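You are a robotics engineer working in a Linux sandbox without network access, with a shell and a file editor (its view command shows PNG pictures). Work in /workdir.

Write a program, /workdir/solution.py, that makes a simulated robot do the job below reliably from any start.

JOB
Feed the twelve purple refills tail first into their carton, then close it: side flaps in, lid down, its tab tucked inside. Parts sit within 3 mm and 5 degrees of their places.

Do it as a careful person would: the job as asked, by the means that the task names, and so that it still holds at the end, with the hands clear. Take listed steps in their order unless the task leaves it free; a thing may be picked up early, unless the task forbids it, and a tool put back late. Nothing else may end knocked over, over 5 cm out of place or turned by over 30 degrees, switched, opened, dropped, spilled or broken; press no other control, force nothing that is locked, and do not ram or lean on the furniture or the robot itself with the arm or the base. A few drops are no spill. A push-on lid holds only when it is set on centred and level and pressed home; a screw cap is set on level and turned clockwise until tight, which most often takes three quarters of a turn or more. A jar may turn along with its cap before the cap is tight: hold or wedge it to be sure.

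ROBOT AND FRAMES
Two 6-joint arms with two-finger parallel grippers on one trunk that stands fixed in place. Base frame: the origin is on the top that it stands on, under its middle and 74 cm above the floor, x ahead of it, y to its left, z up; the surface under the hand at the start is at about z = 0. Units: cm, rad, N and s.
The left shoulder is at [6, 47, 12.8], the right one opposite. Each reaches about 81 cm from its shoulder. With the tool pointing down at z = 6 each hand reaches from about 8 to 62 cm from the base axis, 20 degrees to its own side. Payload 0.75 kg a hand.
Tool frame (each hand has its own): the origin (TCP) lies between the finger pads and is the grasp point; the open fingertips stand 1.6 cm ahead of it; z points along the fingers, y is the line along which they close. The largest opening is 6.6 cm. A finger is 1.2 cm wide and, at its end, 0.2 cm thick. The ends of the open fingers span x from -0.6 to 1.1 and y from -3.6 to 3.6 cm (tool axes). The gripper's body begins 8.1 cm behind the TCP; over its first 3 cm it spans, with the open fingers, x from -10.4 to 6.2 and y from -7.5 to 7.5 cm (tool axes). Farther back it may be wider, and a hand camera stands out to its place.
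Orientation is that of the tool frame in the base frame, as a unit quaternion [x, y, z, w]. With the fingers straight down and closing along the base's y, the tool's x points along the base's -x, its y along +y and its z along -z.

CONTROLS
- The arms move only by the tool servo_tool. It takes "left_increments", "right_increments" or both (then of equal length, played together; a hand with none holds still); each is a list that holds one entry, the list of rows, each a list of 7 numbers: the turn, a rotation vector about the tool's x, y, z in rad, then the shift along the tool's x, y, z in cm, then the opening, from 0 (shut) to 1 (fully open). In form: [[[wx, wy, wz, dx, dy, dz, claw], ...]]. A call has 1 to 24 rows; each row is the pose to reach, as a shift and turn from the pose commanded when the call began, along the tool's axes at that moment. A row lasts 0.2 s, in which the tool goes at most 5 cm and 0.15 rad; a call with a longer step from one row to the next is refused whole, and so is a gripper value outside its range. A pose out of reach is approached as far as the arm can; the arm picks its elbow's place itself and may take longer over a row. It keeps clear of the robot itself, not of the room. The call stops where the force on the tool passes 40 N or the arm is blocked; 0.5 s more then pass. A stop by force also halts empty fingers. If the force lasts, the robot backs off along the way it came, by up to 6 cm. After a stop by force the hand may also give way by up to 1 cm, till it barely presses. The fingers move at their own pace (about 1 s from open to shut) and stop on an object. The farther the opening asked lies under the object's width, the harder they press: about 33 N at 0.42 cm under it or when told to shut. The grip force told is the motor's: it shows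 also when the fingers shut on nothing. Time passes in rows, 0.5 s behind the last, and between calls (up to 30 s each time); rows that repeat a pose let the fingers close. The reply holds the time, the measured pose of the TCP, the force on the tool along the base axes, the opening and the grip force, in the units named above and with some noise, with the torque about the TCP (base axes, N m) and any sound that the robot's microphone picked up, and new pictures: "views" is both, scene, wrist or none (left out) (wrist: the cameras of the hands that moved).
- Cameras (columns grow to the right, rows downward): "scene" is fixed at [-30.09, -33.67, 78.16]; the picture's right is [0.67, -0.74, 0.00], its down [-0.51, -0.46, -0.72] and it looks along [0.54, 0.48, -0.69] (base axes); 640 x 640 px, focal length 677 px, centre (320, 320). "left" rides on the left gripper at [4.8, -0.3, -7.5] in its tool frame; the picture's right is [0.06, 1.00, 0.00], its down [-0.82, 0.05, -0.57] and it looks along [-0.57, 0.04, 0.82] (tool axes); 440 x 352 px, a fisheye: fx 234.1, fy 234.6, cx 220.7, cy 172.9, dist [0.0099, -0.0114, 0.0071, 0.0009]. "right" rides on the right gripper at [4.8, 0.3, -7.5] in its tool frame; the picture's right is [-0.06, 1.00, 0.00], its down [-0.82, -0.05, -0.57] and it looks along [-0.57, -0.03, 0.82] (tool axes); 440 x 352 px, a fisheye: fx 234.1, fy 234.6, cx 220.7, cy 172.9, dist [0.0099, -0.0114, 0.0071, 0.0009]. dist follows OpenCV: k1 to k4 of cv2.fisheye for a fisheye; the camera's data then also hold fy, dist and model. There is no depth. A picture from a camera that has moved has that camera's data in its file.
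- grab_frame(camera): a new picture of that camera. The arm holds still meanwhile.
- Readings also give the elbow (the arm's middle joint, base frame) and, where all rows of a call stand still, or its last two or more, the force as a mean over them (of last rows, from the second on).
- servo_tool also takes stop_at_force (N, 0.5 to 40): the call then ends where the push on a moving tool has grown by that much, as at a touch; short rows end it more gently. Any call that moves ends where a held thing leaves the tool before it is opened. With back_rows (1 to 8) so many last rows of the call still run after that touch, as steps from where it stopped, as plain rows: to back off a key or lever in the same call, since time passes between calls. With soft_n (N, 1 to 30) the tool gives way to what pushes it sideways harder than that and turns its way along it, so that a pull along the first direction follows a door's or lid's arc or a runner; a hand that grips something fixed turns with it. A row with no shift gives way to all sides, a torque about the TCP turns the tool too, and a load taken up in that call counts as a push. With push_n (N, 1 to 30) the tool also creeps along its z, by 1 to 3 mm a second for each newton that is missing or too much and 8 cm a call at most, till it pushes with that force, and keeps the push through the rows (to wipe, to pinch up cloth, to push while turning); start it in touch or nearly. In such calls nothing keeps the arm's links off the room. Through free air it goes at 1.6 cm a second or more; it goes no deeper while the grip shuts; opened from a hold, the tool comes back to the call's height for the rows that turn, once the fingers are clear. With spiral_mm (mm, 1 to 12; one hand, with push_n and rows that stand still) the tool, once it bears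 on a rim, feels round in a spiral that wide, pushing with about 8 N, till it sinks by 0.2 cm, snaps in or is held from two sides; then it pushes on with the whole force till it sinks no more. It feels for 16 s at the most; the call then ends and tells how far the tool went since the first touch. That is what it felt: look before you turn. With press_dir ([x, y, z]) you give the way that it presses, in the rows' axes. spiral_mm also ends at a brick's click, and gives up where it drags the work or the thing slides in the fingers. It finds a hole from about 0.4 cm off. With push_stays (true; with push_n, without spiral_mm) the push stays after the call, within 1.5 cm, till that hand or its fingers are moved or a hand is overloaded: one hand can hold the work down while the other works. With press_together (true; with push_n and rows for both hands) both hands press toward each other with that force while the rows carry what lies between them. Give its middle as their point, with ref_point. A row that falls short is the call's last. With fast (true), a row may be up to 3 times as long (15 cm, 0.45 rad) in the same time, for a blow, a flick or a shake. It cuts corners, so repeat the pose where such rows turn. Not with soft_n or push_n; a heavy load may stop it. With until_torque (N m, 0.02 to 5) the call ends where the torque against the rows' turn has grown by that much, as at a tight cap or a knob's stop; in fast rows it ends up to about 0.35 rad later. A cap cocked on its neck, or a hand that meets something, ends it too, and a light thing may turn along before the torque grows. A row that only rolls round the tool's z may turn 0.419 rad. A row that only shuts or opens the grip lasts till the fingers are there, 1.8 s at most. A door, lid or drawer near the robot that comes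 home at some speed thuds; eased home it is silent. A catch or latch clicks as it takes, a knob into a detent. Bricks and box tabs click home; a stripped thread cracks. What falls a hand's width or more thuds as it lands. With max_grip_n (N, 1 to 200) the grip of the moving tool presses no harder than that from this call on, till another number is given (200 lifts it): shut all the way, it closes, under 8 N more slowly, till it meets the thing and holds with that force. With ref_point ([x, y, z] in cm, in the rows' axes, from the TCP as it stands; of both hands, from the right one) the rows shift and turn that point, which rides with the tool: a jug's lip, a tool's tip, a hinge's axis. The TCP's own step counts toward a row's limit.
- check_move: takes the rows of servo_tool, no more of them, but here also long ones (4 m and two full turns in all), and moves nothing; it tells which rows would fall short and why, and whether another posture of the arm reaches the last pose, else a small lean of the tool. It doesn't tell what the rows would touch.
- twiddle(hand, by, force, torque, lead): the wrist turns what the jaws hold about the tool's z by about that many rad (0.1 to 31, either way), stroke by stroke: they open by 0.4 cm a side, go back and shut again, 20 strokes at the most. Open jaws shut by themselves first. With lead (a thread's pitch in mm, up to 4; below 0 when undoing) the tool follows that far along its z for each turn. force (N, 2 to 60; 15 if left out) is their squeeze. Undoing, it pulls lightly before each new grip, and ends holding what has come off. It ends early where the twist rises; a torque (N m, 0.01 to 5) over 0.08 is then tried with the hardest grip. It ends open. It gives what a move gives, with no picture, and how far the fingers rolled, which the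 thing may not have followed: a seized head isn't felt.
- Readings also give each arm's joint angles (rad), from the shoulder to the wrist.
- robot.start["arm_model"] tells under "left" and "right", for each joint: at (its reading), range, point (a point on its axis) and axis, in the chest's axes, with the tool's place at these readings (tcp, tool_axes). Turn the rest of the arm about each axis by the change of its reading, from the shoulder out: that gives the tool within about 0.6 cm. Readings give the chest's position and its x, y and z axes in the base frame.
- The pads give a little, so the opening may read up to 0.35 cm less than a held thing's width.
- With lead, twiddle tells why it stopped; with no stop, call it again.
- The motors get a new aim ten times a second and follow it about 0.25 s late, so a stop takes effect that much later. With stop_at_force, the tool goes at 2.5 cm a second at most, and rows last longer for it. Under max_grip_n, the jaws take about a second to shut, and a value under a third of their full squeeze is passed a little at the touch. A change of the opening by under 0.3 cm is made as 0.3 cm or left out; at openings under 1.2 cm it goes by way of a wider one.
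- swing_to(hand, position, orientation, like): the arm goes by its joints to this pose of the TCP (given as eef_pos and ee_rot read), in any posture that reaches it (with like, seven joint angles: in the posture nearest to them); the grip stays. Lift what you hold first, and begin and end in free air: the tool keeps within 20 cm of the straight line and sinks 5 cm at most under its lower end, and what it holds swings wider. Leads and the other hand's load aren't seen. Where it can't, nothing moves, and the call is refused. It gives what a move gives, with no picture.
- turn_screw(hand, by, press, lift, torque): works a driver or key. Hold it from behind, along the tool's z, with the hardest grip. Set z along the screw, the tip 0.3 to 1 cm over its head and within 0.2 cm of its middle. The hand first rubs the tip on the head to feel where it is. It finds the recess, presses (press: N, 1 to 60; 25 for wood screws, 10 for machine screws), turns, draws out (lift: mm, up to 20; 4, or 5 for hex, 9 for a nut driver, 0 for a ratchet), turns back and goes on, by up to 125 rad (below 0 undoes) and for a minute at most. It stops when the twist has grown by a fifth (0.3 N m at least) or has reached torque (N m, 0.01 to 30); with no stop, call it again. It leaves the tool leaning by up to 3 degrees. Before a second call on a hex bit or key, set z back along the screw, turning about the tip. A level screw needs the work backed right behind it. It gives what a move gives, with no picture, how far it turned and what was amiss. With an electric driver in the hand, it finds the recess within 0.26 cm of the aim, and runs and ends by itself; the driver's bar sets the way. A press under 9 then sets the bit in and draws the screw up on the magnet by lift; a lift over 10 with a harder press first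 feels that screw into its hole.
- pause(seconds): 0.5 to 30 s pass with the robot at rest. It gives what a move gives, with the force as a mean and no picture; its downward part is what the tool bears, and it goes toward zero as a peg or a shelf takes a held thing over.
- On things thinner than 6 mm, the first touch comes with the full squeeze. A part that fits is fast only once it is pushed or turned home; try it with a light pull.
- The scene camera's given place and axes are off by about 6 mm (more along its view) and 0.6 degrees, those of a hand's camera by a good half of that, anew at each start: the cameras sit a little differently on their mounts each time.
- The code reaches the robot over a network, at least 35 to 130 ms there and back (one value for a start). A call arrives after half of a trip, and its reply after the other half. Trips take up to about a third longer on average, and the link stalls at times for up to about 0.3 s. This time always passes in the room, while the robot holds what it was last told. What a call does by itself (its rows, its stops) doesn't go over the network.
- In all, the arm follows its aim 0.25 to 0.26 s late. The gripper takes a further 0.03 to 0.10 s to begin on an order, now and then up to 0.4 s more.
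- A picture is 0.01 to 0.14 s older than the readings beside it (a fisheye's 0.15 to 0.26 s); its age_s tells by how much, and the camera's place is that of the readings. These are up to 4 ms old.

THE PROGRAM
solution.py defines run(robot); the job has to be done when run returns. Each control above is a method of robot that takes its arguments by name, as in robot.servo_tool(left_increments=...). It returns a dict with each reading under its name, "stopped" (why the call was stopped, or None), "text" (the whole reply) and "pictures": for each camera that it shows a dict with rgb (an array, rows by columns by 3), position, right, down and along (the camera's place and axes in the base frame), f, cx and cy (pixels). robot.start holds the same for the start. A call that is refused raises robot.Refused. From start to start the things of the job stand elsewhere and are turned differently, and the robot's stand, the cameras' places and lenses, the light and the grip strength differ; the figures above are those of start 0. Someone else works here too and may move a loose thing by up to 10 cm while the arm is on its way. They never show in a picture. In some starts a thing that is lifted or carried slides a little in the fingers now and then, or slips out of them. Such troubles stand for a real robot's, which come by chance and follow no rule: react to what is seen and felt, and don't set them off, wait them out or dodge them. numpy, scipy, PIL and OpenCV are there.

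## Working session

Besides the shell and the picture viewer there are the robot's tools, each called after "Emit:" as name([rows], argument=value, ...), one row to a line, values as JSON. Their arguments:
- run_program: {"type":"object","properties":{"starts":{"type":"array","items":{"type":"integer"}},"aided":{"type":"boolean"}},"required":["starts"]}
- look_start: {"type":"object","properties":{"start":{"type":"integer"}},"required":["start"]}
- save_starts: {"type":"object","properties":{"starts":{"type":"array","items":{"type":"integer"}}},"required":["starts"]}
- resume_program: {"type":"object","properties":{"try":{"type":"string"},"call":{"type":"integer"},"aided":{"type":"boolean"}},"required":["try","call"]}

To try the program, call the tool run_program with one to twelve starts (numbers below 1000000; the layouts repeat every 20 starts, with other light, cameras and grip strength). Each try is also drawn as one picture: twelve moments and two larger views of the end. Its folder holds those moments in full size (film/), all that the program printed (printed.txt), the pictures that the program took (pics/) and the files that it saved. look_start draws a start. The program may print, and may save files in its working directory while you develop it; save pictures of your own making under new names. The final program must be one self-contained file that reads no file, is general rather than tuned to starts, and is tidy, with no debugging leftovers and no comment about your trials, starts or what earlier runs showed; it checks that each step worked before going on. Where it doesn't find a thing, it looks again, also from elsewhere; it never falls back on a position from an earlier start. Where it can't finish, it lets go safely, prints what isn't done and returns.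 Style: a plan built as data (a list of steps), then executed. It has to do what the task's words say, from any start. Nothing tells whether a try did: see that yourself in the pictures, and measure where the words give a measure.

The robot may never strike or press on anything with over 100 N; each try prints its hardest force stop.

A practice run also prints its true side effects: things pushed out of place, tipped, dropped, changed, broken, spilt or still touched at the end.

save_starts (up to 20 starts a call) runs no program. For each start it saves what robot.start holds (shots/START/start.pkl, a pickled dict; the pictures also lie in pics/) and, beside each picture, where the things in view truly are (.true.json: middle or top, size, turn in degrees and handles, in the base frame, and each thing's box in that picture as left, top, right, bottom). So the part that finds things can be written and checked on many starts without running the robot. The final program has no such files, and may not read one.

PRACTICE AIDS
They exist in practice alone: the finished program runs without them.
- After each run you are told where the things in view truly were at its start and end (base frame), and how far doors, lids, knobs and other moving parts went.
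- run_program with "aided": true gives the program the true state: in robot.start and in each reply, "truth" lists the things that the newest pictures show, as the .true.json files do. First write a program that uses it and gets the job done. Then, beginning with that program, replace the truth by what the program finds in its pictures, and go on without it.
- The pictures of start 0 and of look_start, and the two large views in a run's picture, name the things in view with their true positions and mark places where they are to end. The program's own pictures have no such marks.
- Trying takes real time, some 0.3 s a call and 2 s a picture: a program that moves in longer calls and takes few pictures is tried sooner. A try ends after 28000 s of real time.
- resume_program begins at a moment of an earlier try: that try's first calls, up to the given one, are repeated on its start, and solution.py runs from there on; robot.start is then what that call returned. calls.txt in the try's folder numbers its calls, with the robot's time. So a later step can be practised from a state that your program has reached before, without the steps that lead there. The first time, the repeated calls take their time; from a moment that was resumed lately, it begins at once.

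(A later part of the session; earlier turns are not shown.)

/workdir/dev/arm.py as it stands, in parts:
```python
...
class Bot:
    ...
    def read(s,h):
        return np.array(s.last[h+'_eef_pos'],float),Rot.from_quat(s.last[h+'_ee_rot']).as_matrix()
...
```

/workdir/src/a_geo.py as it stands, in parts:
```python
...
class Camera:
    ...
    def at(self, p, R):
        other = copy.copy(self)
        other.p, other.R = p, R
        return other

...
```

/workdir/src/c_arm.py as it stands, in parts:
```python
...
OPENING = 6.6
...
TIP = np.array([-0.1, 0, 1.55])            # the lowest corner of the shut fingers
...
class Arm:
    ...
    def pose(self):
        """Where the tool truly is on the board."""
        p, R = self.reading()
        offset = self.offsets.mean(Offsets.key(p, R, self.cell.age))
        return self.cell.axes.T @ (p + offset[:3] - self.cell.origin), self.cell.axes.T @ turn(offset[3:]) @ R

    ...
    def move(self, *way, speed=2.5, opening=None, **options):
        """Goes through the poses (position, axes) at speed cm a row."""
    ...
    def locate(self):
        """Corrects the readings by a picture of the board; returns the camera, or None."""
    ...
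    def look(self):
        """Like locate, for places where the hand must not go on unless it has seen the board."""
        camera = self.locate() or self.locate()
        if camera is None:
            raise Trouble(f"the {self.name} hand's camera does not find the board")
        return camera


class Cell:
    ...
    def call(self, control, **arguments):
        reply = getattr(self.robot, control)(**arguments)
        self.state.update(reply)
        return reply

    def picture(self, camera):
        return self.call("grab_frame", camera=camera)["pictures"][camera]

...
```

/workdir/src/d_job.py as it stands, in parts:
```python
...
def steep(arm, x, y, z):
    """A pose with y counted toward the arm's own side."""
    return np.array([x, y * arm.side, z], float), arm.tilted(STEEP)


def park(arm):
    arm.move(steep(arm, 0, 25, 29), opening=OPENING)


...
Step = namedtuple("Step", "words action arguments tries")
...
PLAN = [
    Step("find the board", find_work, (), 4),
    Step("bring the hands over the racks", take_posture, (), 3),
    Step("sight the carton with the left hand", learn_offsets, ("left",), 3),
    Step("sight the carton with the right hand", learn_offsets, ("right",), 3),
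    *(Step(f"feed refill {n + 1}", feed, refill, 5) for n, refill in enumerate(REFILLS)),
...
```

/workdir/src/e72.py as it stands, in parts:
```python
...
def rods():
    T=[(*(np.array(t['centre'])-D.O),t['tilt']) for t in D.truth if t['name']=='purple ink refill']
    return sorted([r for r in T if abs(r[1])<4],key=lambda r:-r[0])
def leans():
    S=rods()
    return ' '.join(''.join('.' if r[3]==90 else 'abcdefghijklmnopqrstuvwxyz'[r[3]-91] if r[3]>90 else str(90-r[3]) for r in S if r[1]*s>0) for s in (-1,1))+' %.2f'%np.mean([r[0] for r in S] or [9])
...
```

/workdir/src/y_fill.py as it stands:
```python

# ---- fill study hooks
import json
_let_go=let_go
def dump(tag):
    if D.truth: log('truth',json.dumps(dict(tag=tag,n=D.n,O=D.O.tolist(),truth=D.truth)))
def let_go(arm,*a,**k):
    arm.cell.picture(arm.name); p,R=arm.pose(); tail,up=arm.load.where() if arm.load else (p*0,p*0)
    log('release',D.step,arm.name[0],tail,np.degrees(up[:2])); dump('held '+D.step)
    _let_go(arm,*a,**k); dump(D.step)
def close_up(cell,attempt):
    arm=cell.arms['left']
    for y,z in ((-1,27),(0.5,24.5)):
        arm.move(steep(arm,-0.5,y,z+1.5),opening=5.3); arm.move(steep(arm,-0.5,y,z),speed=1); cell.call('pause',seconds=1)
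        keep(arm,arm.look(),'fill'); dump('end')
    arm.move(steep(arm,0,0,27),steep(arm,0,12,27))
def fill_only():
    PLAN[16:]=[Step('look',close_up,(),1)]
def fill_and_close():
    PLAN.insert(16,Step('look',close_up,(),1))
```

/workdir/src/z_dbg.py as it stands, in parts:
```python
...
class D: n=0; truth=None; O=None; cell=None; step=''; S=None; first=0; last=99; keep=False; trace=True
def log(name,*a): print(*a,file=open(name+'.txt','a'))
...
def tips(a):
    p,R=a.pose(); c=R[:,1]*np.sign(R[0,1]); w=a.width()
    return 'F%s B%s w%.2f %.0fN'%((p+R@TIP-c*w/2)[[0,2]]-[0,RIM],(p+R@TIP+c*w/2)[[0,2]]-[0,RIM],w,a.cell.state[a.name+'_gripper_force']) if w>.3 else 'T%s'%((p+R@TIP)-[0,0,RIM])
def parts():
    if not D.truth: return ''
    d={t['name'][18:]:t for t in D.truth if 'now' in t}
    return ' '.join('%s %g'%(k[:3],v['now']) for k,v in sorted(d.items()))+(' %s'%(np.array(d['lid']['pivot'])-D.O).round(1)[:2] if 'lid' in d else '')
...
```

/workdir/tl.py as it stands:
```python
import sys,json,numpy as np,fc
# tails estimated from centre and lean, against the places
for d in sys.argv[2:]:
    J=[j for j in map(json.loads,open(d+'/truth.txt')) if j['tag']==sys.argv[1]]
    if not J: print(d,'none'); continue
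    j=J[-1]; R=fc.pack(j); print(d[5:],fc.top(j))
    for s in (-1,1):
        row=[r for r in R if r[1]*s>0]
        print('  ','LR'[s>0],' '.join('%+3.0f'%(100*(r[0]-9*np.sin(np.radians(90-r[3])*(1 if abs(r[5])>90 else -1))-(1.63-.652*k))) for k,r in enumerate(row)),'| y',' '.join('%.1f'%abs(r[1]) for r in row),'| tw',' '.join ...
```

```bash
cd /workdir; python3 tl.py end runs/098*; python3 fc.py steps runs/098* | cut -c1-60; cat runs/098*/ob.txt; for d in runs/098*; do python3 fc.py closing $d;  grep -c . $d/all.txt; ls $d/state*; done
```

```text
098_start1021 t+0+0 
   L -24 -25 -25 -20 -15 -25 | y 1.2 1.2 1.2 1.2 1.3 1.1 | tw 0 0 0 -1 0 8 | lean 2 3 4 4 4 5
   R +11 +11 +10 +10 +15 +20 | y 1.2 1.3 1.3 1.3 1.0 1.3 | tw 3 1 1 0 0 -1 | lean 1 2 3 4 4 4
098_start1384 t+0+1 
   L  +1  -9 -10 -10 -11  +5 | y 1.2 1.1 1.2 1.2 1.2 1.2 | tw 0 -3 0 0 0 1 | lean 1 2 3 4 5 5
   R +21 +21 +20 +10 +25 +25 | y 1.3 1.3 1.3 1.3 1.3 1.3 | tw 3 3 0 0 0 -1 | lean 1 2 3 4 4 5
098_start1021
  1 t-0-1 -1.7L1/3+1
  2 t-0+1 -1.5R0/3+5 -1.7L0/3+2
  3 t-0+0 -1.0L0/4-1 -1.5R-1/3+5 -1.7L1/3+2
  4 t-0+1 -0.7R3/3+0 -1.1L0/2+2 -1.5R1/2+2 -1.8L0/2+4
  5 t-0-1 -0.5L3/4+0 -0.8R1/3+0 -1.1L2/2+2 -1.5R-1/2+2 -1.8L
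  6 t-0+1 -0.2R2/4+6 -0.4L2/4+2 -0.8R2/3+0 -1.1L1/2+3 -1.5R0
  7 t-0+0 0.2L2/5-6 -0.2R2/4+5 -0.5L3/4+1 -0.8R2/4+0 -1.1L1/
  8 t-0+0 0.4R1/5+2 0.0L2/5-2 -0.2R2/4+2 -0.5L3/4+1 -0.8R2/4
  9 t+0-1 0.6L3/5+1 0.2R1/5+4 0.0L3/5-1 -0.3R2/4+0 -0.5L3/4+
  10 t+0+1 0.8R2/5+0 0.4L2/4+0 0.1R3/3+1 -0.1L2/3+2 -0.4R3/3
  11 t+0+0 1.9R2/2+1 1.7L2/2+0 1.4R3/3+0 1.1L2/3+0 0.9R3/3+0
  12 t+0+0 1.9R2/1+3 1.7L2/2+0 1.4R3/2+1 1.2L2/3+0 0.9R3/3+1
098_start1384
  1 t+0-1 -1.7L2/3+0
  2 t-0+1 -1.5R3/3+1 -1.7L1/3+2
  3 t-0-1 -1.2L3/4+0 -1.6R2/3+1 -1.8L3/3+2
  4 t-0+1 -1.0R1/4+5 -1.2L1/4+1 -1.6R3/3+2 -1.8L1/3+1
  5 t-0+0 -0.5L3/5+0 -0.9R0/4+5 -1.2L2/4+0 -1.5R3/3+1 -1.8L2
  6 t+0+1 -0.3R3/4+1 -0.6L2/4+0 -1.0R1/4+3 -1.2L2/4+2 -1.5R3
  7 t+0+0 0.0L0/6-3 -0.4R2/5+1 -0.6L3/4+0 -1.0R0/4+2 -1.2L2/
  8 t+0+1 0.3R1/5+4 0.0L-1/5-2 -0.4R3/5+1 -0.6L2/4+0 -1.0R1/
  9 t+0+0 0.6L-1/5-1 0.2R2/5+3 -0.1L0/5+1 -0.5R3/5+1 -0.7L2/
  10 t+0+1 0.8R3/5+0 0.3L1/4-4 0.2R3/3-3 -0.3L-1/3-2 -0.6R4/
  11 t+0+1 1.7L2/2+0 1.4R3/3+6 1.1L0/4-1 0.8R3/4+0 0.6L2/4+0
  12 t+0+1 2.0R3/1+3 1.8L2/1+0 1.5R3/2+3 1.2L1/2-3 1.0R3/3+0
340 astride dcbba eccba -0.53 12 [2.1 0.1] F[-3.14 -2.26] B[ 3.43 -2.21] w6.57 0N
342 drawn eedcc geddc -0.76 12 [1.6 0. ] F[-4.66 -2.37] B[ 1.91 -2.37] w6.57 0N
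344 thrown 56778 35677 0.74 12 [2.4 0. ] F[-2.04 -2.45] B[ 4.53 -2.48] w6.57 0N
346 back 34566 24566 0.52 c 12 [2. 0.] F[-3.09 -2.31] B[ 3.48 -2.28] w6.57 0N
357 astride dccba ecccb -0.62 12 [2.1 0.1] F[-3.3  -2.38] B[ 3.25 -2.38] w6.55 0N
359 drawn feedc geedd -0.89 12 [1.6 0.1] F[-4.65 -2.07] B[ 1.92 -2.06] w6.57 0N
361 thrown 45566 35556 0.57 12 [2.4 0.1] F[-2.06 -2.71] B[ 4.49 -2.75] w6.55 0N
363 back 34567 24566 0.53 12 [2.  0.1] F[-3.03 -2.2 ] B[ 3.52 -2.16] w6.55 0N
  18 closing bring the hands over the racks t+0+0 
  437 closing fold in the right flap t+0+0 1.9R1/1+3 1.7L3/2+0 1.4R3/2+0 1.1L3/3+0 0.9R3/3+0 0.6L3/4+0 0.4R3/4+0 0.1L2/4-1 -0.2R1/4+3 -0.6L3/4+0 -0.7R3/5-2 -1.1L1/5+7
  448 closing fold in the left flap t+0+0 1.9R2/1+2 1.7L3/2+0 1.4R3/2+0 1.2L3/3+0 0.9R3/3+0 0.7L3/4+0 0.4R3/4+0 0.1L2/5-1 -0.2R0/5-1 -0.5L3/5+0 -0.7R3/5-2 -1.1L1/5+7
  469 closing bring the lid down t+0+0 2.0R1/1+1 1.5R3/2+0 1.0R3/3+0 0.5R3/4+0 0.2L2/5-1 -0.1R1/5-2 -0.4L2/5+0 -0.6R2/6-3 -1.0L1/6+6
  509 closing tuck in the tab t+0+0 
51
runs/098_start1021/state_14_332.txt
runs/098_start1021/state_16_383.txt
runs/098_start1021/state_17_414.txt
runs/098_start1021/state_19_437.txt
runs/098_start1021/state_22_509.txt
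runs/098_start1021/state_4_28.txt
  19 closing bring the hands over the racks t+0+0 
  461 closing fold in the right flap t+0+1 2.0R3/1+4 1.8L2/1+0 1.5R3/2+3 1.2L1/2-2 1.0R3/3+0 0.7L2/3+0 0.4R3/4+0 0.2L2/4+0 -0.1R3/4+0 -0.3L2/5+0 -0.6R3/5-1 -0.8L2/5+1
  472 closing fold in the left flap t+0+1 2.0R3/1+1 1.8L2/1+1 1.5R3/2+1 1.3L1/2-1 1.0R3/3+0 0.5R3/4+0 -0.1R3/4+0 -0.6R3/5-1 -0.8L2/6+1
  493 closing bring the lid down t+0+0 2.0R3/1+1 1.5R3/2+0 1.0R3/3+0 0.5R3/4+0 0.0R3/5+0 -0.6R3/5-1 -0.8L2/6+0
  606 closing tuck in the tab t-0+0 
72
runs/098_start1384/state_14_349.txt
runs/098_start1384/state_16_398.txt
runs/098_start1384/state_17_435.txt
runs/098_start1384/state_19_461.txt
runs/098_start1384/state_22_606.txt
runs/098_start1384/state_4_29.txt
```

```bash
cd /workdir; cat > src/e73.py <<'E'
def look_in(arm,tag):
    arm.cell.picture(arm.name); dump(tag); log('ob',D.n,tag,leans(),parts()[-11:],tips(arm)); return leans()
def trial(cell,attempt):
    rng=np.random.default_rng(1)
    park(cell.arms['right'])
    arm=cell.arms['left']; at=lambda x:steep(arm,x,0,20.6)
    arm.move(steep(arm,0,0,25),opening=OPENING); arm.look(); arm.move(at(0),speed=1); arm.look(); s=look_in(arm,'astride')
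    calm=0
    for i in range(50):
        s=s.rsplit(' ',1)[0]; b=sum(c.isdigit() for c in s); f=sum(c.isalpha() for c in s)
        d=1 if b>f else -1 if f>b else rng.choice([-1,1])
        calm=calm+1 if b+f==0 else 0
        delta=rng.uniform(.1,.4)
        if calm>3: delta=.6
        arm.move(at(d*.7),speed=.5); 
        for k in range(3):
            gap=.98+delta-d*(arm.pose()[0]+arm.pose()[1]@TIP)[0]
            if gap<.04: break
            p,R=arm.pose(); arm.move((p+[d*gap,0,0],R),speed=.12)
        got=d*(arm.pose()[0]+arm.pose()[1]@TIP)[0]-.98
        if calm>3 or i<6: look_in(arm,'  pushed')
        arm.move(at(-d*.6),speed=4.9 if calm<=3 else .15); cell.call('pause',seconds=2.5)
        s=look_in(arm,'knock %+d %.2f'%(d,got))
        if i%8==7: arm.locate()
    arm.move(at(0)); arm.move(steep(arm,0,0,27))
PLAN[22:]=[Step('trial',trial,(),1)]
E
./st.sh 098_start1021 22; ./mk.sh a_geo.py b_board.py c_arm.py d_job.py z_dbg.py y_fill.py e72.py e73.py s_state.py; python3 -c "import solution"
```

```text
/workdir/runs/098_start1021/state_22_509.txt
```

Emit:
resume_program(try="098_start1021", call=509, aided=true)

```text
start 1021: the program ran to its end; ended at 1137 s after 317 calls; force stops 0; side effects: none; picture: runs/099_start1021/film.png
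truly, at the start (base frame, cm): purple ink refill middle [14.8, 14.0, 10.3], turned 180.0 degrees; purple ink refill middle [22.8, 14.0, 10.3], turned 180.0 degrees; purple ink refill middle [14.8, 18.5, 10.3], turned 180.0 degrees; purple ink refill middle [22.8, 18.5, 10.3], turned 180.0 degrees; purple ink refill middle [14.8, 23.0, 10.3], turned 180.0 degrees; purple ink refill middle [22.8, 23.0, 10.3], turned 180.0 degrees; purple ink refill middle [14.8, -13.0, 10.3], turned 180.0 degrees; purple ink refill middle [22.8, -13.0, 10.3], turned 180.0 degrees; purple ink refill middle [14.8, -17.5, 10.3], turned 180.0 degrees; purple ink refill middle [22.8, -17.5, 10.3], turned 180.0 degrees; purple ink refill middle [14.8, -22.0, 10.3], turned 180.0 degrees; purple ink refill middle [22.8, -22.0, 10.3], turned 180.0 degrees; purple ink carton tuck tab middle [23.4, 0.5, 24.1], turned to 12.0 degrees (shut 100.0, open 0.0); purple ink carton lid middle [22.0, 0.5, 21.7], turned to 122.0 degrees (shut 0.0, open 150.0); purple ink carton left flap middle [19.0, 3.6, 21.1], turned to 112.0 degrees (shut 0.0, open 140.0); purple ink carton right flap middle [19.0, -2.7, 21.0], turned to 118.0 degrees (shut 0.0, open 140.0)
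truly, at the end (base frame, cm): purple ink carton lid middle [18.8, 0.5, 20.4], turned to 0.7 degrees (shut 0.0, open 150.0); purple ink carton right flap middle [18.9, -1.1, 20.2], turned to 1.5 degrees (shut 0.0, open 140.0); purple ink carton tuck tab middle [16.6, 0.5, 19.7], turned to 83.6 degrees (shut 100.0, open 0.0); purple ink refill carton middle [18.7, 0.5, 10.7], turned -90.0 degrees; refill packing board middle [18.8, 0.5, 3.5], turned -90.0 degrees; refill carton leaflet middle [42.3, -3.3, 13.3], turned -80.0 degrees; practice cloth middle [31.0, -53.8, 1.5], its own corners [[22.3, -47.1, 2.0], [20.2, -60.6, 0.2], [38.8, -59.4, 1.2], [40.8, -49.1, 0.1]], 31% lying open
truly, parts that move: purple ink carton tuck tab turns from 100 (shut) to 0 (open) degrees: 12 at the start, 10.5 to 100 on the way, 83.6 at the end; purple ink carton lid turns from 0 (shut) to 150 (open) degrees: 122 at the start, -0 to 122.5 on the way, 0.7 at the end; purple ink carton left flap turns from 0 (shut) to 140 (open) degrees: 112 at the start, 1.4 to 112.1 on the way, 1.5 at the end; purple ink carton right flap turns from 0 (shut) to 140 (open) degrees: 118 at the start, 1.4 to 118.1 on the way, 1.5 at the end
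Done: twelve refills are in the carton, and it is closed.
lef 1.5 lid 0.7 rig 1.5 tuc 83.6 [2. 0.]
```

```bash
cd /workdir; cut -c1-90 runs/099_start1021/ob.txt
```

```text
515 astride 234566 123456 0.52 3 [2.1 0. ] F[-3.32 -0.57] B[ 3.28 -0.56] w6.60 0N
520   pushed 345677 234567 0.67 3 [2.4 0. ] F[-2.04 -1.  ] B[ 4.56 -1.05] w6.60 0N
523 knock +1 0.28 234566 123456 0.49  83 [2. 0.] F[-3.62 -0.76] B[ 2.98 -0.72] w6.60 0N
528   pushed 345677 345678 0.72 3 [2.5 0. ] F[-1.92 -0.71] B[ 4.68 -0.73] w6.60 0N
531 knock +1 0.40 234566 123456 0.44  83 [2. 0.] F[-3.69 -0.71] B[ 2.91 -0.67] w6.60 0N
534   pushed 234567 234567 0.55 3 [2.2 0. ] F[-2.21 -0.83] B[ 4.39 -0.83] w6.60 0N
537 knock +1 0.11 234566 123456 0.44  83 [2. 0.] F[-3.8  -0.74] B[ 2.8  -0.73] w6.60 0N
541   pushed 345677 345678 0.72 1 [2.5 0. ] F[-1.92 -0.75] B[ 4.68 -0.8 ] w6.60 0N
544 knock +1 0.40 234566 123456 0.44 3.1 [2. 0.] F[-3.65 -0.75] B[ 2.95 -0.68] w6.60 0N
549   pushed 345677 234567 0.62 1 [2.3 0. ] F[-2.09 -0.83] B[ 4.51 -0.86] w6.60 0N
552 knock +1 0.23 234566 123456 0.45 3.1 [2. 0.] F[-3.7  -0.72] B[ 2.9  -0.67] w6.60 0N
555   pushed 345677 234567 0.62 1 [2.3 0. ] F[-2.07 -0.78] B[ 4.53 -0.83] w6.60 0N
558 knock +1 0.25 234566 123456 0.45 3.1 [2. 0.] F[-3.75 -0.7 ] B[ 2.85 -0.64] w6.60 0N
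564 knock +1 0.33 234566 123456 0.45 3.1 [2. 0.] F[-3.7  -0.67] B[ 2.9  -0.61] w6.60 0N
569 knock +1 0.28 234466 123456 0.45 3.1 [2. 0.] F[-3.77 -0.69] B[ 2.83 -0.68] w6.60 0N
575 knock +1 0.23 234466 123456 0.45 3.1 [2. 0.] F[-3.7  -0.74] B[ 2.9  -0.66] w6.60 0N
581 knock +1 0.18 234466 123456 0.45 3.1 [2. 0.] F[-3.75 -0.66] B[ 2.85 -0.59] w6.60 0N
586 knock +1 0.33 234466 123456 0.45 3.1 [2. 0.] F[-3.73 -0.69] B[ 2.87 -0.64] w6.60 0N
591 knock +1 0.22 234466 123456 0.45 3.1 [2. 0.] F[-3.72 -0.75] B[ 2.88 -0.72] w6.60 0N
598 knock +1 0.19 234466 123456 0.45 3.1 [2. 0.] F[-3.76 -0.65] B[ 2.84 -0.61] w6.60 0N
605 knock +1 0.37 234466 123456 0.45 3.2 [2. 0.] F[-3.78 -0.66] B[ 2.82 -0.6 ] w6.60 0N
611 knock +1 0.20 234466 123456 0.45 3.2 [2. 0.] F[-3.76 -0.69] B[ 2.84 -0.66] w6.60 0N
618 knock +1 0.26 234466 123456 0.45 3.2 [2. 0.] F[-3.73 -0.73] B[ 2.87 -0.66] w6.60 0N
625 knock +1 0.22 234466 123456 0.45 3.2 [2. 0.] F[-3.77 -0.64] B[ 2.83 -0.6 ] w6.60 0N
632 knock +1 0.19 234466 123456 0.47 3.2 [2. 0.] F[-3.67 -0.8 ] B[ 2.93 -0.79] w6.60 0N
637 knock +1 0.14 234466 123456 0.47 3.2 [2. 0.] F[-3.79 -0.62] B[ 2.81 -0.56] w6.60 0N
643 knock +1 0.18 234466 123456 0.47 3.2 [2. 0.] F[-3.73 -0.71] B[ 2.87 -0.68] w6.60 0N
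648 knock +1 0.29 234466 123456 0.47 3.2 [2. 0.] F[-3.74 -0.64] B[ 2.86 -0.62] w6.60 0N
654 knock +1 0.18 234466 123456 0.47 3.2 [2. 0.] F[-3.76 -0.67] B[ 2.84 -0.64] w6.60 0N
660 knock +1 0.29 234466 123456 0.46 3.3 [2. 0.] F[-3.69 -0.66] B[ 2.91 -0.59] w6.60 0N
667 knock +1 0.42 234466 123456 0.45 3.3 [2. 0.] F[-3.71 -0.7 ] B[ 2.89 -0.67] w6.60 0N
674 knock +1 0.41 234466 123456 0.45 3.3 [2. 0.] F[-3.69 -0.74] B[ 2.91 -0.66] w6.60 0N
680 knock +1 0.32 234466 123456 0.46 3.3 [2. 0.] F[-3.74 -0.62] B[ 2.86 -0.58] w6.60 0N
686 knock +1 0.33 234466 123456 0.46 3.3 [2. 0.] F[-3.72 -0.7 ] B[ 2.88 -0.7 ] w6.60 0N
692 knock +1 0.22 234466 123456 0.47 3.3 [2. 0.] F[-3.77 -0.7 ] B[ 2.83 -0.65] w6.60 0N
699 knock +1 0.14 234466 123456 0.47 3.3 [2. 0.] F[-3.67 -0.75] B[ 2.93 -0.71] w6.60 0N
705 knock +1 0.35 234466 123456 0.46 3.3 [2. 0.] F[-3.56 -0.75] B[ 3.04 -0.66] w6.60 0N
712 knock +1 0.32 234466 123456 0.46 3.4 [2. 0.] F[-3.62 -0.63] B[ 2.98 -0.62] w6.60 0N
718 knock +1 0.12 234466 123456 0.47 3.4 [2. 0.] F[-3.63 -0.7 ] B[ 2.97 -0.66] w6.60 0N
724 knock +1 0.30 234466 123456 0.47 3.4 [2. 0.] F[-3.95 -0.73] B[ 2.65 -0.72] w6.60 0N
730 knock +1 0.34 234466 123456 0.47 3.4 [2. 0.] F[-3.74 -0.78] B[ 2.86 -0.73] w6.60 0N
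736 knock +1 0.36 234466 123456 0.47 3.4 [2. 0.] F[-3.78 -0.58] B[ 2.82 -0.54] w6.60 0N
741 knock +1 0.34 234466 123456 0.46 3.4 [2. 0.] F[-3.74 -0.75] B[ 2.86 -0.7 ] w6.60 0N
746 knock +1 0.14 234466 123456 0.46 3.4 [2. 0.] F[-3.77 -0.69] B[ 2.83 -0.68] w6.60 0N
752 knock +1 0.29 234466 123456 0.47 3.4 [2. 0.] F[-3.75 -0.67] B[ 2.85 -0.61] w6.60 0N
758 knock +1 0.31 234466 123456 0.47 3.4 [2. 0.] F[-3.81 -0.75] B[ 2.79 -0.71] w6.60 0N
763 knock +1 0.09 234466 123456 0.47 3.5 [2. 0.] F[-3.68 -0.56] B[ 2.92 -0.53] w6.60 0N
771 knock +1 0.32 234466 123456 0.47 3.5 [2. 0.] F[-3.66 -0.79] B[ 2.94 -0.75] w6.60 0N
777 knock +1 0.36 234466 123456 0.47 3.5 [2. 0.] F[-3.73 -0.74] B[ 2.87 -0.7 ] w6.60 0N
783 knock +1 0.28 233466 123456 0.47 3.5 [2. 0.] F[-3.75 -0.67] B[ 2.85 -0.64] w6.60 0N
788 knock +1 0.21 233466 123456 0.47 3.5 [2. 0.] F[-3.72 -0.71] B[ 2.88 -0.69] w6.60 0N
794 knock +1 0.41 233466 123456 0.47 3.5 [2. 0.] F[-3.81 -0.69] B[ 2.79 -0.64] w6.60 0N
800 knock +1 0.23 233466 123456 0.47 3.5 [2. 0.] F[-3.73 -0.64] B[ 2.87 -0.64] w6.60 0N
806 knock +1 0.22 233466 123456 0.47 3.5 [2. 0.] F[-3.66 -0.66] B[ 2.94 -0.62] w6.60 0N
811 knock +1 0.37 233466 123456 0.47 3.5 [2. 0.] F[-3.76 -0.71] B[ 2.84 -0.71] w6.60 0N
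818 knock +1 0.14 233466 123456 0.47 3.6 [2. 0.] F[-3.72 -0.74] B[ 2.88 -0.68] w6.60 0N
824 knock +1 0.36 233466 123456 0.47 3.6 [2. 0.] F[-3.71 -0.59] B[ 2.89 -0.59] w6.60 0N
```

```bash
cd /workdir; cat > src/e73.py <<'E'
def look_in(arm,tag):
    arm.cell.picture(arm.name); dump(tag); log('ob',D.n,tag,leans(),parts()[-9:]); return leans()
def trial(cell,attempt):
    rng=np.random.default_rng(1)
    park(cell.arms['right'])
    arm=cell.arms['left']; at=lambda x,z=20.7:steep(arm,x,0,z)
    arm.move(steep(arm,0,0,25),opening=OPENING); arm.look(); arm.move(at(0),speed=1); arm.look(); s=look_in(arm,'astride')
    calm=0
    for i in range(60):
        s=s.rsplit(' ',1)[0]; b=sum(c.isdigit() for c in s); f=sum(c.isalpha() for c in s)
        d=1 if b>f else -1 if f>b else rng.choice([-1,1])
        calm=calm+1 if b+f==0 else 0
        delta=rng.uniform(.1,.35); step=rng.uniform(2.5,4.2) if d>0 else rng.uniform(1.8,3.5)
        if calm>3: delta=.6
        arm.move(at(0,22.5),at(d*.3),at(d*.7),speed=.7)
        for k in range(3):
            gap=.98+delta-d*(arm.pose()[0]+arm.pose()[1]@TIP)[0]
            if gap<.04: break
            p,R=arm.pose(); arm.move((p+[d*gap,0,0],R),speed=.12)
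        got=d*(arm.pose()[0]+arm.pose()[1]@TIP)[0]-.98
        p,R=arm.pose()
        if calm>3: arm.move(at(0),speed=.15)
        else: arm.move((p+[-d*step,0,2.5],R),speed=4.99)
        arm.move(at(0,23)); cell.call('pause',seconds=1.5)
        s=look_in(arm,'knock %+d %.2f x %.1f = %.2f'%(d,got,step,got*step))
        if i%8==7: arm.locate()
    arm.move(steep(arm,0,0,27))
PLAN[22:]=[Step('trial',trial,(),1)]
E
./mk.sh a_geo.py b_board.py c_arm.py d_job.py z_dbg.py y_fill.py e72.py e73.py s_state.py; python3 -c "import solution"
```

```text
(no output)
```

Emit:
resume_program(try="098_start1021", call=509, aided=true)

```text
start 1021: the program ran to its end; ended at 1463 s after 491 calls; force stops 0; side effects: none; picture: runs/100_start1021/film.png
truly, at the start (base frame, cm): purple ink refill middle [14.8, 14.0, 10.3], turned 180.0 degrees; purple ink refill middle [22.8, 14.0, 10.3], turned 180.0 degrees; purple ink refill middle [14.8, 18.5, 10.3], turned 180.0 degrees; purple ink refill middle [22.8, 18.5, 10.3], turned 180.0 degrees; purple ink refill middle [14.8, 23.0, 10.3], turned 180.0 degrees; purple ink refill middle [22.8, 23.0, 10.3], turned 180.0 degrees; purple ink refill middle [14.8, -13.0, 10.3], turned 180.0 degrees; purple ink refill middle [22.8, -13.0, 10.3], turned 180.0 degrees; purple ink refill middle [14.8, -17.5, 10.3], turned 180.0 degrees; purple ink refill middle [22.8, -17.5, 10.3], turned 180.0 degrees; purple ink refill middle [14.8, -22.0, 10.3], turned 180.0 degrees; purple ink refill middle [22.8, -22.0, 10.3], turned 180.0 degrees; purple ink carton tuck tab middle [23.4, 0.5, 24.1], turned to 12.0 degrees (shut 100.0, open 0.0); purple ink carton lid middle [22.0, 0.5, 21.7], turned to 122.0 degrees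 (shut 0.0, open 150.0); purple ink carton left flap middle [19.0, 3.6, 21.1], turned to 112.0 degrees (shut 0.0, open 140.0); purple ink carton right flap middle [19.0, -2.7, 21.0], turned to 118.0 degrees (shut 0.0, open 140.0)
truly, at the end (base frame, cm): purple ink carton lid middle [18.8, 0.6, 20.4], turned to 1.0 degrees (shut 0.0, open 150.0); purple ink carton right flap middle [18.9, -1.1, 20.2], turned to 1.6 degrees (shut 0.0, open 140.0); purple ink carton tuck tab middle [16.6, 0.6, 19.7], turned to 84.4 degrees (shut 100.0, open 0.0); purple ink refill carton middle [18.7, 0.6, 10.7], turned -90.0 degrees; refill packing board middle [18.8, 0.5, 3.5], turned -90.0 degrees; refill carton leaflet middle [42.3, -3.3, 13.3], turned -80.0 degrees; practice cloth middle [31.0, -53.8, 1.5], its own corners [[22.3, -47.1, 2.0], [20.2, -60.6, 0.2], [38.8, -59.4, 1.2], [40.8, -49.1, 0.1]], 31% lying open
truly, parts that move: purple ink carton tuck tab turns from 100 (shut) to 0 (open) degrees: 12 at the start, 12 to 84.4 on the way, 84.4 at the end; purple ink carton lid turns from 0 (shut) to 150 (open) degrees: 122 at the start, 0 to 122 on the way, 1 at the end; purple ink carton left flap turns from 0 (shut) to 140 (open) degrees: 112 at the start, 112 to 112 on the way, 112 at the end; purple ink carton right flap turns from 0 (shut) to 140 (open) degrees: 118 at the start, 1.4 to 118 on the way, 1.6 at the end
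Done: twelve refills are in the carton, and it is closed.
lid 1 rig 1.6 tuc 84.4 [2.  0.1]
```

```bash
cd /workdir; cut -c1-90 runs/100_start1021/ob.txt
```

```text
515 astride   9.00 [2.1 0. ]
522 knock -1 0.34 x 2.0 = 0.70   9.00 [2.1 0.1]
529 knock +1 0.38 x 3.0 = 1.15   9.00 3 [2. 0.]
536 knock +1 0.28 x 3.2 = 0.89   9.00 3 [2. 0.]
544 knock -1 0.54 x 1.8 = 1.00   9.00 [2.1 0.1]
552 knock +1 0.51 x 3.1 = 1.57   9.00 7 [2. 0.]
560 knock +1 0.52 x 3.0 = 1.57   9.00 6 [2. 0.]
568 knock -1 0.52 x 2.5 = 1.29   9.00 [2.1 0. ]
576 knock -1 0.57 x 2.2 = 1.28   9.00 [2.1 0.1]
585 knock -1 0.52 x 2.6 = 1.37   9.00 [2.1 0.1]
593 knock +1 0.51 x 4.1 = 2.11   9.00 [2.  0.1]
601 knock -1 0.55 x 2.3 = 1.26   9.00 [2.1 0.1]
609 knock +1 0.48 x 4.1 = 2.01   9.00 [2.  0.1]
617 knock -1 0.51 x 2.9 = 1.46   9.00 [2.1 0.1]
625 knock +1 0.51 x 3.5 = 1.80   9.00 [2.  0.1]
633 knock +1 0.54 x 3.4 = 1.83   9.00 [2.  0.1]
641 knock +1 0.52 x 2.6 = 1.35   9.00 [2.  0.1]
650 knock -1 0.52 x 2.8 = 1.46   9.00 [2.1 0.1]
658 knock +1 0.51 x 3.9 = 2.00   9.00 [2.  0.1]
666 knock +1 0.52 x 3.8 = 1.97   9.00 [2.  0.1]
674 knock +1 0.51 x 3.9 = 1.98   9.00 [2.  0.1]
682 knock -1 0.52 x 2.1 = 1.10   9.00 [2.1 0.1]
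690 knock +1 0.53 x 2.8 = 1.49   9.00 [2.  0.1]
698 knock -1 0.52 x 3.3 = 1.71   9.00 [2.1 0.1]
706 knock -1 0.53 x 2.6 = 1.38   9.00 [2.1 0.1]
715 knock +1 0.48 x 3.6 = 1.72   9.00 [2.  0.1]
723 knock -1 0.53 x 3.2 = 1.69   9.00 [2.1 0.1]
731 knock +1 0.50 x 3.6 = 1.81   9.00 [2.  0.1]
739 knock -1 0.52 x 3.4 = 1.77   9.00 [2.1 0.1]
747 knock +1 0.50 x 4.0 = 2.01   9.00 [2.  0.1]
755 knock -1 0.54 x 2.8 = 1.52   9.00 [2.1 0.1]
763 knock +1 0.52 x 4.1 = 2.09   9.00 [2.  0.1]
771 knock -1 0.55 x 3.3 = 1.82   9.00 [2.1 0.1]
780 knock -1 0.52 x 3.1 = 1.63   9.00 [2.1 0.1]
788 knock +1 0.50 x 3.9 = 1.96   9.00 [2.  0.1]
796 knock -1 0.53 x 2.1 = 1.10   9.00 [2.1 0.1]
804 knock -1 0.51 x 2.3 = 1.20   9.00 [2.1 0.1]
812 knock -1 0.54 x 2.5 = 1.32   9.00 [2.1 0.1]
820 knock +1 0.49 x 2.9 = 1.45   9.00 [2.  0.1]
828 knock +1 0.49 x 3.6 = 1.77   9.00 [2.  0.1]
836 knock -1 0.52 x 3.0 = 1.59   9.00 [2.1 0.1]
845 knock +1 0.51 x 4.0 = 2.02   9.00 [2.  0.1]
853 knock +1 0.49 x 3.9 = 1.90   9.00 [2.  0.1]
861 knock -1 0.53 x 2.1 = 1.14   9.00 [2.1 0.1]
869 knock -1 0.54 x 2.2 = 1.20   9.00 [2.1 0.1]
877 knock -1 0.50 x 2.2 = 1.12   9.00 [2.1 0.1]
885 knock -1 0.52 x 3.0 = 1.56   9.00 [2.1 0.1]
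893 knock +1 0.49 x 3.2 = 1.58   9.00 [2.  0.1]
901 knock -1 0.49 x 2.6 = 1.27   9.00 [2.1 0.1]
910 knock -1 0.54 x 3.0 = 1.63   9.00 [2.1 0.1]
918 knock +1 0.50 x 3.3 = 1.63   9.00 [2.  0.1]
926 knock +1 0.50 x 2.8 = 1.44   9.00 [2.  0.1]
934 knock -1 0.55 x 2.3 = 1.28   9.00 [2.1 0.1]
942 knock +1 0.50 x 4.2 = 2.08   9.00 [2.  0.1]
950 knock -1 0.53 x 3.1 = 1.67   9.00 [2.1 0.1]
958 knock +1 0.49 x 4.1 = 2.01   9.00 [2.  0.1]
966 knock +1 0.51 x 3.4 = 1.70   9.00 [2.  0.1]
975 knock +1 0.53 x 2.9 = 1.51   9.00 [2.  0.1]
983 knock -1 0.52 x 2.7 = 1.39   9.00 [2.1 0.1]
991 knock -1 0.51 x 3.1 = 1.59   9.00 [2.1 0.1]
999 knock +1 0.54 x 2.8 = 1.48   9.00 [2.  0.1]
```

```bash
cd /workdir; python3 - <<'E'
s=open('src/e73.py').read()
s=s.replace("""    arm.cell.picture(arm.name); dump(tag);""","""    for z in (20.4,20.1,20.6):
        arm.move(steep(arm,0,0,22),steep(arm,0,0,z),speed=1); arm.cell.picture(arm.name)
        if len(rods())==12: break
    dump(tag);""").replace("parts()[-9:])","parts()[-9:],z)")
s=s.replace("        arm.move(at(0,22.5),at(d*.3),at(d*.7),speed=.7)\n","        arm.move(at(d*.3),at(d*.7),speed=.7)\n")
s=s.replace("        if i%8==7","        if not rods(): break\n        if i%8==7")
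open('src/e73.py','w').write(s)
E
./mk.sh a_geo.py b_board.py c_arm.py d_job.py z_dbg.py y_fill.py e72.py e73.py s_state.py; python3 -c "import solution"
```

```text
(no output)
```

Emit:
resume_program(try="098_start1021", call=509, aided=true)

```text
start 1021: the program ran to its end; ended at 731 s after 23 calls; force stops 0; side effects: none; picture: runs/101_start1021/film.png
truly, at the start (base frame, cm): purple ink refill middle [14.8, 14.0, 10.3], turned 180.0 degrees; purple ink refill middle [22.8, 14.0, 10.3], turned 180.0 degrees; purple ink refill middle [14.8, 18.5, 10.3], turned 180.0 degrees; purple ink refill middle [22.8, 18.5, 10.3], turned 180.0 degrees; purple ink refill middle [14.8, 23.0, 10.3], turned 180.0 degrees; purple ink refill middle [22.8, 23.0, 10.3], turned 180.0 degrees; purple ink refill middle [14.8, -13.0, 10.3], turned 180.0 degrees; purple ink refill middle [22.8, -13.0, 10.3], turned 180.0 degrees; purple ink refill middle [14.8, -17.5, 10.3], turned 180.0 degrees; purple ink refill middle [22.8, -17.5, 10.3], turned 180.0 degrees; purple ink refill middle [14.8, -22.0, 10.3], turned 180.0 degrees; purple ink refill middle [22.8, -22.0, 10.3], turned 180.0 degrees; purple ink carton tuck tab middle [23.4, 0.5, 24.1], turned to 12.0 degrees (shut 100.0, open 0.0); purple ink carton lid middle [22.0, 0.5, 21.7], turned to 122.0 degrees (shut 0.0, open 150.0); purple ink carton left flap middle [19.0, 3.6, 21.1], turned to 112.0 degrees (shut 0.0, open 140.0); purple ink carton right flap middle [19.0, -2.7, 21.0], turned to 118.0 degrees (shut 0.0, open 140.0)
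truly, at the end (base frame, cm): purple ink carton lid middle [19.0, 0.5, 20.3], turned to 0.0 degrees (shut 0.0, open 150.0); purple ink carton right flap middle [19.0, -1.1, 20.2], turned to 1.4 degrees (shut 0.0, open 140.0); purple ink carton tuck tab middle [16.7, 0.5, 19.7], turned to 83.0 degrees (shut 100.0, open 0.0); purple ink refill carton middle [18.9, 0.5, 10.7], turned -90.0 degrees; refill packing board middle [18.8, 0.5, 3.5], turned -90.0 degrees; refill carton leaflet middle [42.3, -3.3, 13.3], turned -80.0 degrees; practice cloth middle [31.0, -53.8, 1.5], its own corners [[22.3, -47.1, 2.0], [20.2, -60.6, 0.2], [38.8, -59.4, 1.2], [40.8, -49.1, 0.1]], 31% lying open
truly, parts that move: purple ink carton tuck tab turns from 100 (shut) to 0 (open) degrees: 12 at the start, 12 to 83 on the way, 83 at the end; purple ink carton lid turns from 0 (shut) to 150 (open) degrees: 122 at the start, 0 to 122 on the way, 0 at the end; purple ink carton left flap turns from 0 (shut) to 140 (open) degrees: 112 at the start, 112 to 112 on the way, 112 at the end; purple ink carton right flap turns from 0 (shut) to 140 (open) degrees: 118 at the start, 1.4 to 118 on the way, 1.4 at the end
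Done: twelve refills are in the carton, and it is closed.
lid 0 rig 1.4 tuc 83 [2.1 0. ]
```

```bash
cd /workdir; cut -c1-90 runs/101_start1021/ob.txt
```

```text
520 astride   9.00 [2.1 0. ] 20.6
531 knock -1 0.35 x 2.0 = 0.72   9.00 [2.1 0. ] 20.6
```

```bash
cd /workdir; sed -n '503,512p' runs/098_start1021/calls.txt | cut -c1-100; sed -n '600,608p' runs/098_start1384/calls.txt | cut -c1-100; python3 - <<'E'
s=open('src/e73.py').read()
s=s.replace("""    for z in (20.4,20.1,20.6):
        arm.move(steep(arm,0,0,22),steep(arm,0,0,z),speed=1); arm.cell.picture(arm.name)
        if len(rods())==12: break
    dump(tag);""","""    arm.cell.picture(arm.name); dump(tag);""").replace("parts()[-9:],z)","parts()[-9:])")
s=s.replace("        arm.move(at(d*.3),at(d*.7),speed=.7)\n","        arm.move(at(0,22),at(d*.3),at(d*.7),speed=.7)\n")
open('src/e73.py','w').write(s)
E
./mk.sh a_geo.py b_board.py c_arm.py d_job.py z_dbg.py y_fill.py e72.py e73.py s_state.py; python3 -c "import solution"
```

```text
503 698.9 s servo_tool
504 700.9 s servo_tool
505 702.6 s servo_tool
506 705.2 s pause
507 706.6 s servo_tool
508 706.6 s grab_frame
509 707.4 s grab_frame
510 710.4 s servo_tool
511 712.1 s servo_tool
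600 873.3 s servo_tool
601 875.3 s servo_tool
602 877.1 s servo_tool
603 879.6 s pause
604 880.8 s servo_tool
605 880.9 s grab_frame
606 881.8 s grab_frame
607 884.9 s servo_tool
608 886.6 s servo_tool
```

Emit:
resume_program(try="098_start1021", call=508, aided=true)

```text
start 1021: the program ran to its end; ended at 730 s after 18 calls; force stops 0; side effects: none; picture: runs/102_start1021/film.png
truly, at the start (base frame, cm): purple ink refill middle [14.8, 14.0, 10.3], turned 180.0 degrees; purple ink refill middle [22.8, 14.0, 10.3], turned 180.0 degrees; purple ink refill middle [14.8, 18.5, 10.3], turned 180.0 degrees; purple ink refill middle [22.8, 18.5, 10.3], turned 180.0 degrees; purple ink refill middle [14.8, 23.0, 10.3], turned 180.0 degrees; purple ink refill middle [22.8, 23.0, 10.3], turned 180.0 degrees; purple ink refill middle [14.8, -13.0, 10.3], turned 180.0 degrees; purple ink refill middle [22.8, -13.0, 10.3], turned 180.0 degrees; purple ink refill middle [14.8, -17.5, 10.3], turned 180.0 degrees; purple ink refill middle [22.8, -17.5, 10.3], turned 180.0 degrees; purple ink refill middle [14.8, -22.0, 10.3], turned 180.0 degrees; purple ink refill middle [22.8, -22.0, 10.3], turned 180.0 degrees; purple ink carton tuck tab middle [23.4, 0.5, 24.1], turned to 12.0 degrees (shut 100.0, open 0.0); purple ink carton lid middle [22.0, 0.5, 21.7], turned to 122.0 degrees (shut 0.0, open 150.0); purple ink carton left flap middle [19.0, 3.6, 21.1], turned to 112.0 degrees (shut 0.0, open 140.0); purple ink carton right flap middle [19.0, -2.7, 21.0], turned to 118.0 degrees (shut 0.0, open 140.0)
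truly, at the end (base frame, cm): purple ink carton lid middle [18.8, 0.5, 20.3], turned to 0.0 degrees (shut 0.0, open 150.0); purple ink carton tuck tab middle [16.6, 0.5, 19.7], turned to 83.0 degrees (shut 100.0, open 0.0); purple ink carton right flap middle [18.9, -1.1, 20.2], turned to 1.5 degrees (shut 0.0, open 140.0); purple ink refill carton middle [18.7, 0.5, 10.7], turned -90.0 degrees; refill packing board middle [18.8, 0.5, 3.5], turned -90.0 degrees; refill carton leaflet middle [42.3, -3.3, 13.3], turned -80.0 degrees; practice cloth middle [31.0, -53.8, 1.5], its own corners [[22.3, -47.1, 2.0], [20.2, -60.6, 0.2], [38.8, -59.4, 1.2], [40.8, -49.1, 0.1]], 31% lying open
truly, parts that move: purple ink carton tuck tab turns from 100 (shut) to 0 (open) degrees: 12 at the start, 10.5 to 100 on the way, 83 at the end; purple ink carton lid turns from 0 (shut) to 150 (open) degrees: 122 at the start, -0 to 122.5 on the way, 0 at the end; purple ink carton left flap turns from 0 (shut) to 140 (open) degrees: 112 at the start, 1.4 to 112.1 on the way, 1.4 at the end; purple ink carton right flap turns from 0 (shut) to 140 (open) degrees: 118 at the start, 1.4 to 118.1 on the way, 1.5 at the end
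trial: row 1 steps farther than a row can; nothing moved
Not done: trial
lef 1.4 lid 0 rig 1.4 tuc 83 [2.1 0. ]
```

```bash
cd /workdir; cut -c1-90 runs/102_start1021/ob.txt
```

```text
515 astride 234566 123456 0.52 [2.1 0. ]
```

```bash
cd /workdir; sed -i 's/speed=4.99)/speed=6,fast=True)/' src/e73.py; ./mk.sh a_geo.py b_board.py c_arm.py d_job.py z_dbg.py y_fill.py e72.py e73.py s_state.py; python3 -c "import solution"
```

```text
(no output)
```

Emit:
resume_program(try="098_start1021", call=507, aided=true)

```text
start 1021: the program ran to its end; ended at 1244 s after 433 calls; force stops 0; side effects: none; picture: runs/103_start1021/film.png
truly, at the start (base frame, cm): purple ink refill middle [14.8, 14.0, 10.3], turned 180.0 degrees; purple ink refill middle [22.8, 14.0, 10.3], turned 180.0 degrees; purple ink refill middle [14.8, 18.5, 10.3], turned 180.0 degrees; purple ink refill middle [22.8, 18.5, 10.3], turned 180.0 degrees; purple ink refill middle [14.8, 23.0, 10.3], turned 180.0 degrees; purple ink refill middle [22.8, 23.0, 10.3], turned 180.0 degrees; purple ink refill middle [14.8, -13.0, 10.3], turned 180.0 degrees; purple ink refill middle [22.8, -13.0, 10.3], turned 180.0 degrees; purple ink refill middle [14.8, -17.5, 10.3], turned 180.0 degrees; purple ink refill middle [22.8, -17.5, 10.3], turned 180.0 degrees; purple ink refill middle [14.8, -22.0, 10.3], turned 180.0 degrees; purple ink refill middle [22.8, -22.0, 10.3], turned 180.0 degrees; purple ink carton tuck tab middle [23.4, 0.5, 24.1], turned to 12.0 degrees (shut 100.0, open 0.0); purple ink carton lid middle [22.0, 0.5, 21.7], turned to 122.0 degrees (shut 0.0, open 150.0); purple ink carton left flap middle [19.0, 3.6, 21.1], turned to 112.0 degrees (shut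 0.0, open 140.0); purple ink carton right flap middle [19.0, -2.7, 21.0], turned to 118.0 degrees (shut 0.0, open 140.0)
truly, at the end (base frame, cm): purple ink carton lid middle [18.9, 0.5, 20.4], turned to 0.9 degrees (shut 0.0, open 150.0); purple ink carton right flap middle [18.9, -1.1, 20.2], turned to 1.6 degrees (shut 0.0, open 140.0); purple ink carton tuck tab middle [16.6, 0.5, 19.7], turned to 83.7 degrees (shut 100.0, open 0.0); purple ink refill carton middle [18.8, 0.5, 10.7], turned -90.0 degrees; refill packing board middle [18.8, 0.5, 3.5], turned -90.0 degrees; refill carton leaflet middle [42.3, -3.3, 13.3], turned -80.0 degrees; practice cloth middle [31.0, -53.8, 1.5], its own corners [[22.3, -47.1, 2.0], [20.2, -60.6, 0.2], [38.8, -59.4, 1.2], [40.8, -49.1, 0.1]], 31% lying open
truly, parts that move: purple ink carton tuck tab turns from 100 (shut) to 0 (open) degrees: 12 at the start, 10.5 to 100 on the way, 83.7 at the end; purple ink carton lid turns from 0 (shut) to 150 (open) degrees: 122 at the start, -0 to 122.5 on the way, 0.9 at the end; purple ink carton left flap turns from 0 (shut) to 140 (open) degrees: 112 at the start, 1.4 to 112.1 on the way, 1.6 at the end; purple ink carton right flap turns from 0 (shut) to 140 (open) degrees: 118 at the start, 1.4 to 118.1 on the way, 1.6 at the end
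Done: twelve refills are in the carton, and it is closed.
lef 1.6 lid 0.9 rig 1.6 tuc 83.7 [2. 0.]
```

```bash
cd /workdir; cut -c1-90 runs/103_start1021/ob.txt
```

```text
515 astride 234566 123456 0.52 [2.1 0. ]
522 knock +1 0.20 x 4.1 = 0.84 234566 123456 0.52 3 [2. 0.]
528 knock +1 0.11 x 4.1 = 0.43 234566 123456 0.52 3 [2. 0.]
535 knock +1 0.21 x 3.2 = 0.69 234566 123456 0.52 3 [2. 0.]
542 knock +1 0.29 x 3.2 = 0.91 aa.123 ba.123 -0.06 1 [2. 0.]
548 knock +1 0.21 x 2.5 = 0.54 234466 123456 0.44 1 [2. 0.]
555 knock +1 0.26 x 3.4 = 0.90 234466 123456 0.44 1 [2. 0.]
562 knock +1 0.25 x 3.8 = 0.97 ba.123 ba.122 -0.08 1 [2. 0.]
569 knock +1 0.14 x 3.3 = 0.45 234466 123456 0.47 1 [2. 0.]
577 knock +1 0.17 x 3.2 = 0.55 234466 123456 0.47 1 [2. 0.]
584 knock +1 0.17 x 2.9 = 0.49 234466 123456 0.47 1 [2. 0.]
591 knock +1 0.28 x 3.0 = 0.84 234466 123456 0.47 1 [2. 0.]
598 knock +1 0.22 x 4.2 = 0.90 234466 123456 0.47 2 [2. 0.]
605 knock +1 0.33 x 3.7 = 1.22 ba.122 bba.12 -0.10 2 [2. 0.]
611 knock -1 0.18 x 2.1 = 0.37 edcba. edcba. -0.46 2 [2. 0.]
617 knock -1 0.35 x 2.7 = 0.94 234466 123456 0.61 [2.1 0. ]
625 knock +1 0.13 x 3.6 = 0.45 234466 123456 0.56 [2.1 0. ]
634 knock +1 0.33 x 3.5 = 1.17 234466 123456 0.46 2 [2. 0.]
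641 knock +1 0.33 x 2.6 = 0.84 234466 123456 0.47 2 [2. 0.]
647 knock +1 0.24 x 3.3 = 0.79 234466 123456 0.47 2 [2. 0.]
654 knock +1 0.16 x 3.6 = 0.59 234466 123456 0.47 3 [2. 0.]
661 knock +1 0.33 x 3.5 = 1.15 234466 123456 0.47 3 [2. 0.]
669 knock +1 0.19 x 3.9 = 0.74 234467 123456 0.47 3 [2. 0.]
676 knock +1 0.25 x 3.4 = 0.85 234467 123456 0.47 3 [2. 0.]
683 knock +1 0.33 x 2.8 = 0.90 234467 123456 0.47 3 [2. 0.]
691 knock +1 0.35 x 3.7 = 1.27 edcba. fedcba -0.62 3 [2. 0.]
698 knock -1 0.26 x 2.1 = 0.56 edcba. fedcba -0.52 [2.1 0. ]
705 knock -1 0.28 x 2.1 = 0.60 234467 123456 0.57 [2.1 0. ]
712 knock +1 0.11 x 4.0 = 0.45 234467 123456 0.57 [2.1 0. ]
719 knock +1 0.32 x 4.0 = 1.27 edcba. fedcba -0.62 4 [2. 0.]
726 knock -1 0.18 x 2.3 = 0.41 edcba. fedcba -0.57 4 [2. 0.]
732 knock -1 0.10 x 2.9 = 0.30 edcba. fedcba -0.57 4 [2. 0.]
738 knock -1 0.29 x 3.2 = 0.93 234467 123456 0.55 [2.1 0. ]
746 knock +1 0.15 x 2.9 = 0.44 234467 123456 0.56 [2.1 0. ]
754 knock +1 0.26 x 3.9 = 1.01 234467 123456 0.52 4 [2. 0.]
762 knock +1 0.32 x 2.8 = 0.88 edcca. fedcba -0.63 4 [2. 0.]
770 knock -1 0.25 x 3.3 = 0.83 234467 123456 0.54 [2.1 0. ]
777 knock +1 0.21 x 3.5 = 0.73 234467 123456 0.52 [2.1 0. ]
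784 knock +1 0.12 x 3.6 = 0.45 234467 123456 0.52 [2.1 0. ]
791 knock +1 0.35 x 3.9 = 1.37 edcca. fedcba -0.65 5 [2. 0.]
798 knock -1 0.30 x 2.9 = 0.88 234467 123456 0.57 [2.1 0. ]
806 knock +1 0.12 x 3.8 = 0.47 234467 123456 0.57 [2.1 0. ]
813 knock +1 0.17 x 3.9 = 0.66 234467 123456 0.57 [2.1 0. ]
820 knock +1 0.15 x 3.9 = 0.58 234467 123456 0.57 [2.1 0. ]
826 knock +1 0.11 x 3.1 = 0.34 234467 123456 0.57 [2.1 0. ]
832 knock +1 0.15 x 3.7 = 0.54 234467 123456 0.54 [2.1 0. ]
839 knock +1 0.17 x 3.2 = 0.55 234467 123456 0.52 [2.1 0. ]
846 knock +1 0.08 x 2.9 = 0.23 234467 123456 0.52 [2.1 0. ]
853 knock +1 0.21 x 2.7 = 0.56 234467 123456 0.52 6 [2. 0.]
861 knock +1 0.23 x 3.1 = 0.72 234467 123456 0.52 6 [2. 0.]
868 knock +1 0.26 x 3.6 = 0.92 234467 123456 0.52 6 [2. 0.]
875 knock +1 0.22 x 4.0 = 0.89 234467 123456 0.52 6 [2. 0.]
882 knock +1 0.28 x 3.9 = 1.10 234467 123456 0.49 6 [2. 0.]
890 knock +1 0.22 x 3.4 = 0.76 234467 123456 0.50 6 [2. 0.]
897 knock +1 0.13 x 4.2 = 0.56 234467 123456 0.51 6 [2. 0.]
904 knock +1 0.12 x 2.9 = 0.37 234467 123456 0.52 7 [2. 0.]
911 knock +1 0.09 x 2.9 = 0.26 234467 123456 0.52 7 [2. 0.]
919 knock +1 0.29 x 3.7 = 1.06 234467 123456 0.49 7 [2. 0.]
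926 knock +1 0.13 x 3.1 = 0.40 234467 123456 0.50 7 [2. 0.]
933 knock +1 0.21 x 3.6 = 0.78 234467 123456 0.50 7 [2. 0.]
941 knock +1 0.24 x 3.5 = 0.82 234467 123456 0.52 7 [2. 0.]
```

```bash
cd /workdir; ls runs/098_start1021/*.pkl | tail -6; cat tv.py | head -40
```

```text
runs/098_start1021/0382_r_fill.pkl
runs/098_start1021/0413_l_fill.pkl
runs/098_start1021/0418_l_fill.pkl
runs/098_start1021/0422_l_fill.pkl
runs/098_start1021/0468_l_top.pkl
runs/098_start1021/0508_l_top.pkl
exec(open('lib.py').read())
ims=[]
for f in sys.argv[1:]:
    d=load(f); c=d['cam']; im=ortho(c,[0,0,19.5],[0,-1,0],[-1,0,0],(-3,3),(-2.8,2.8),.0125).astype(float)
    im=(255*np.clip(im/np.percentile(im,97),0,1)**.7).astype(np.uint8)
    for x in range(-2,3): r=int((2.8-x)/.0125); cv2.line(im,(0,r),(12,r),(255,255,0),1)
    ims.append(label(im,f[5:-4]))
grid(ims,min(4,len(ims)))
```

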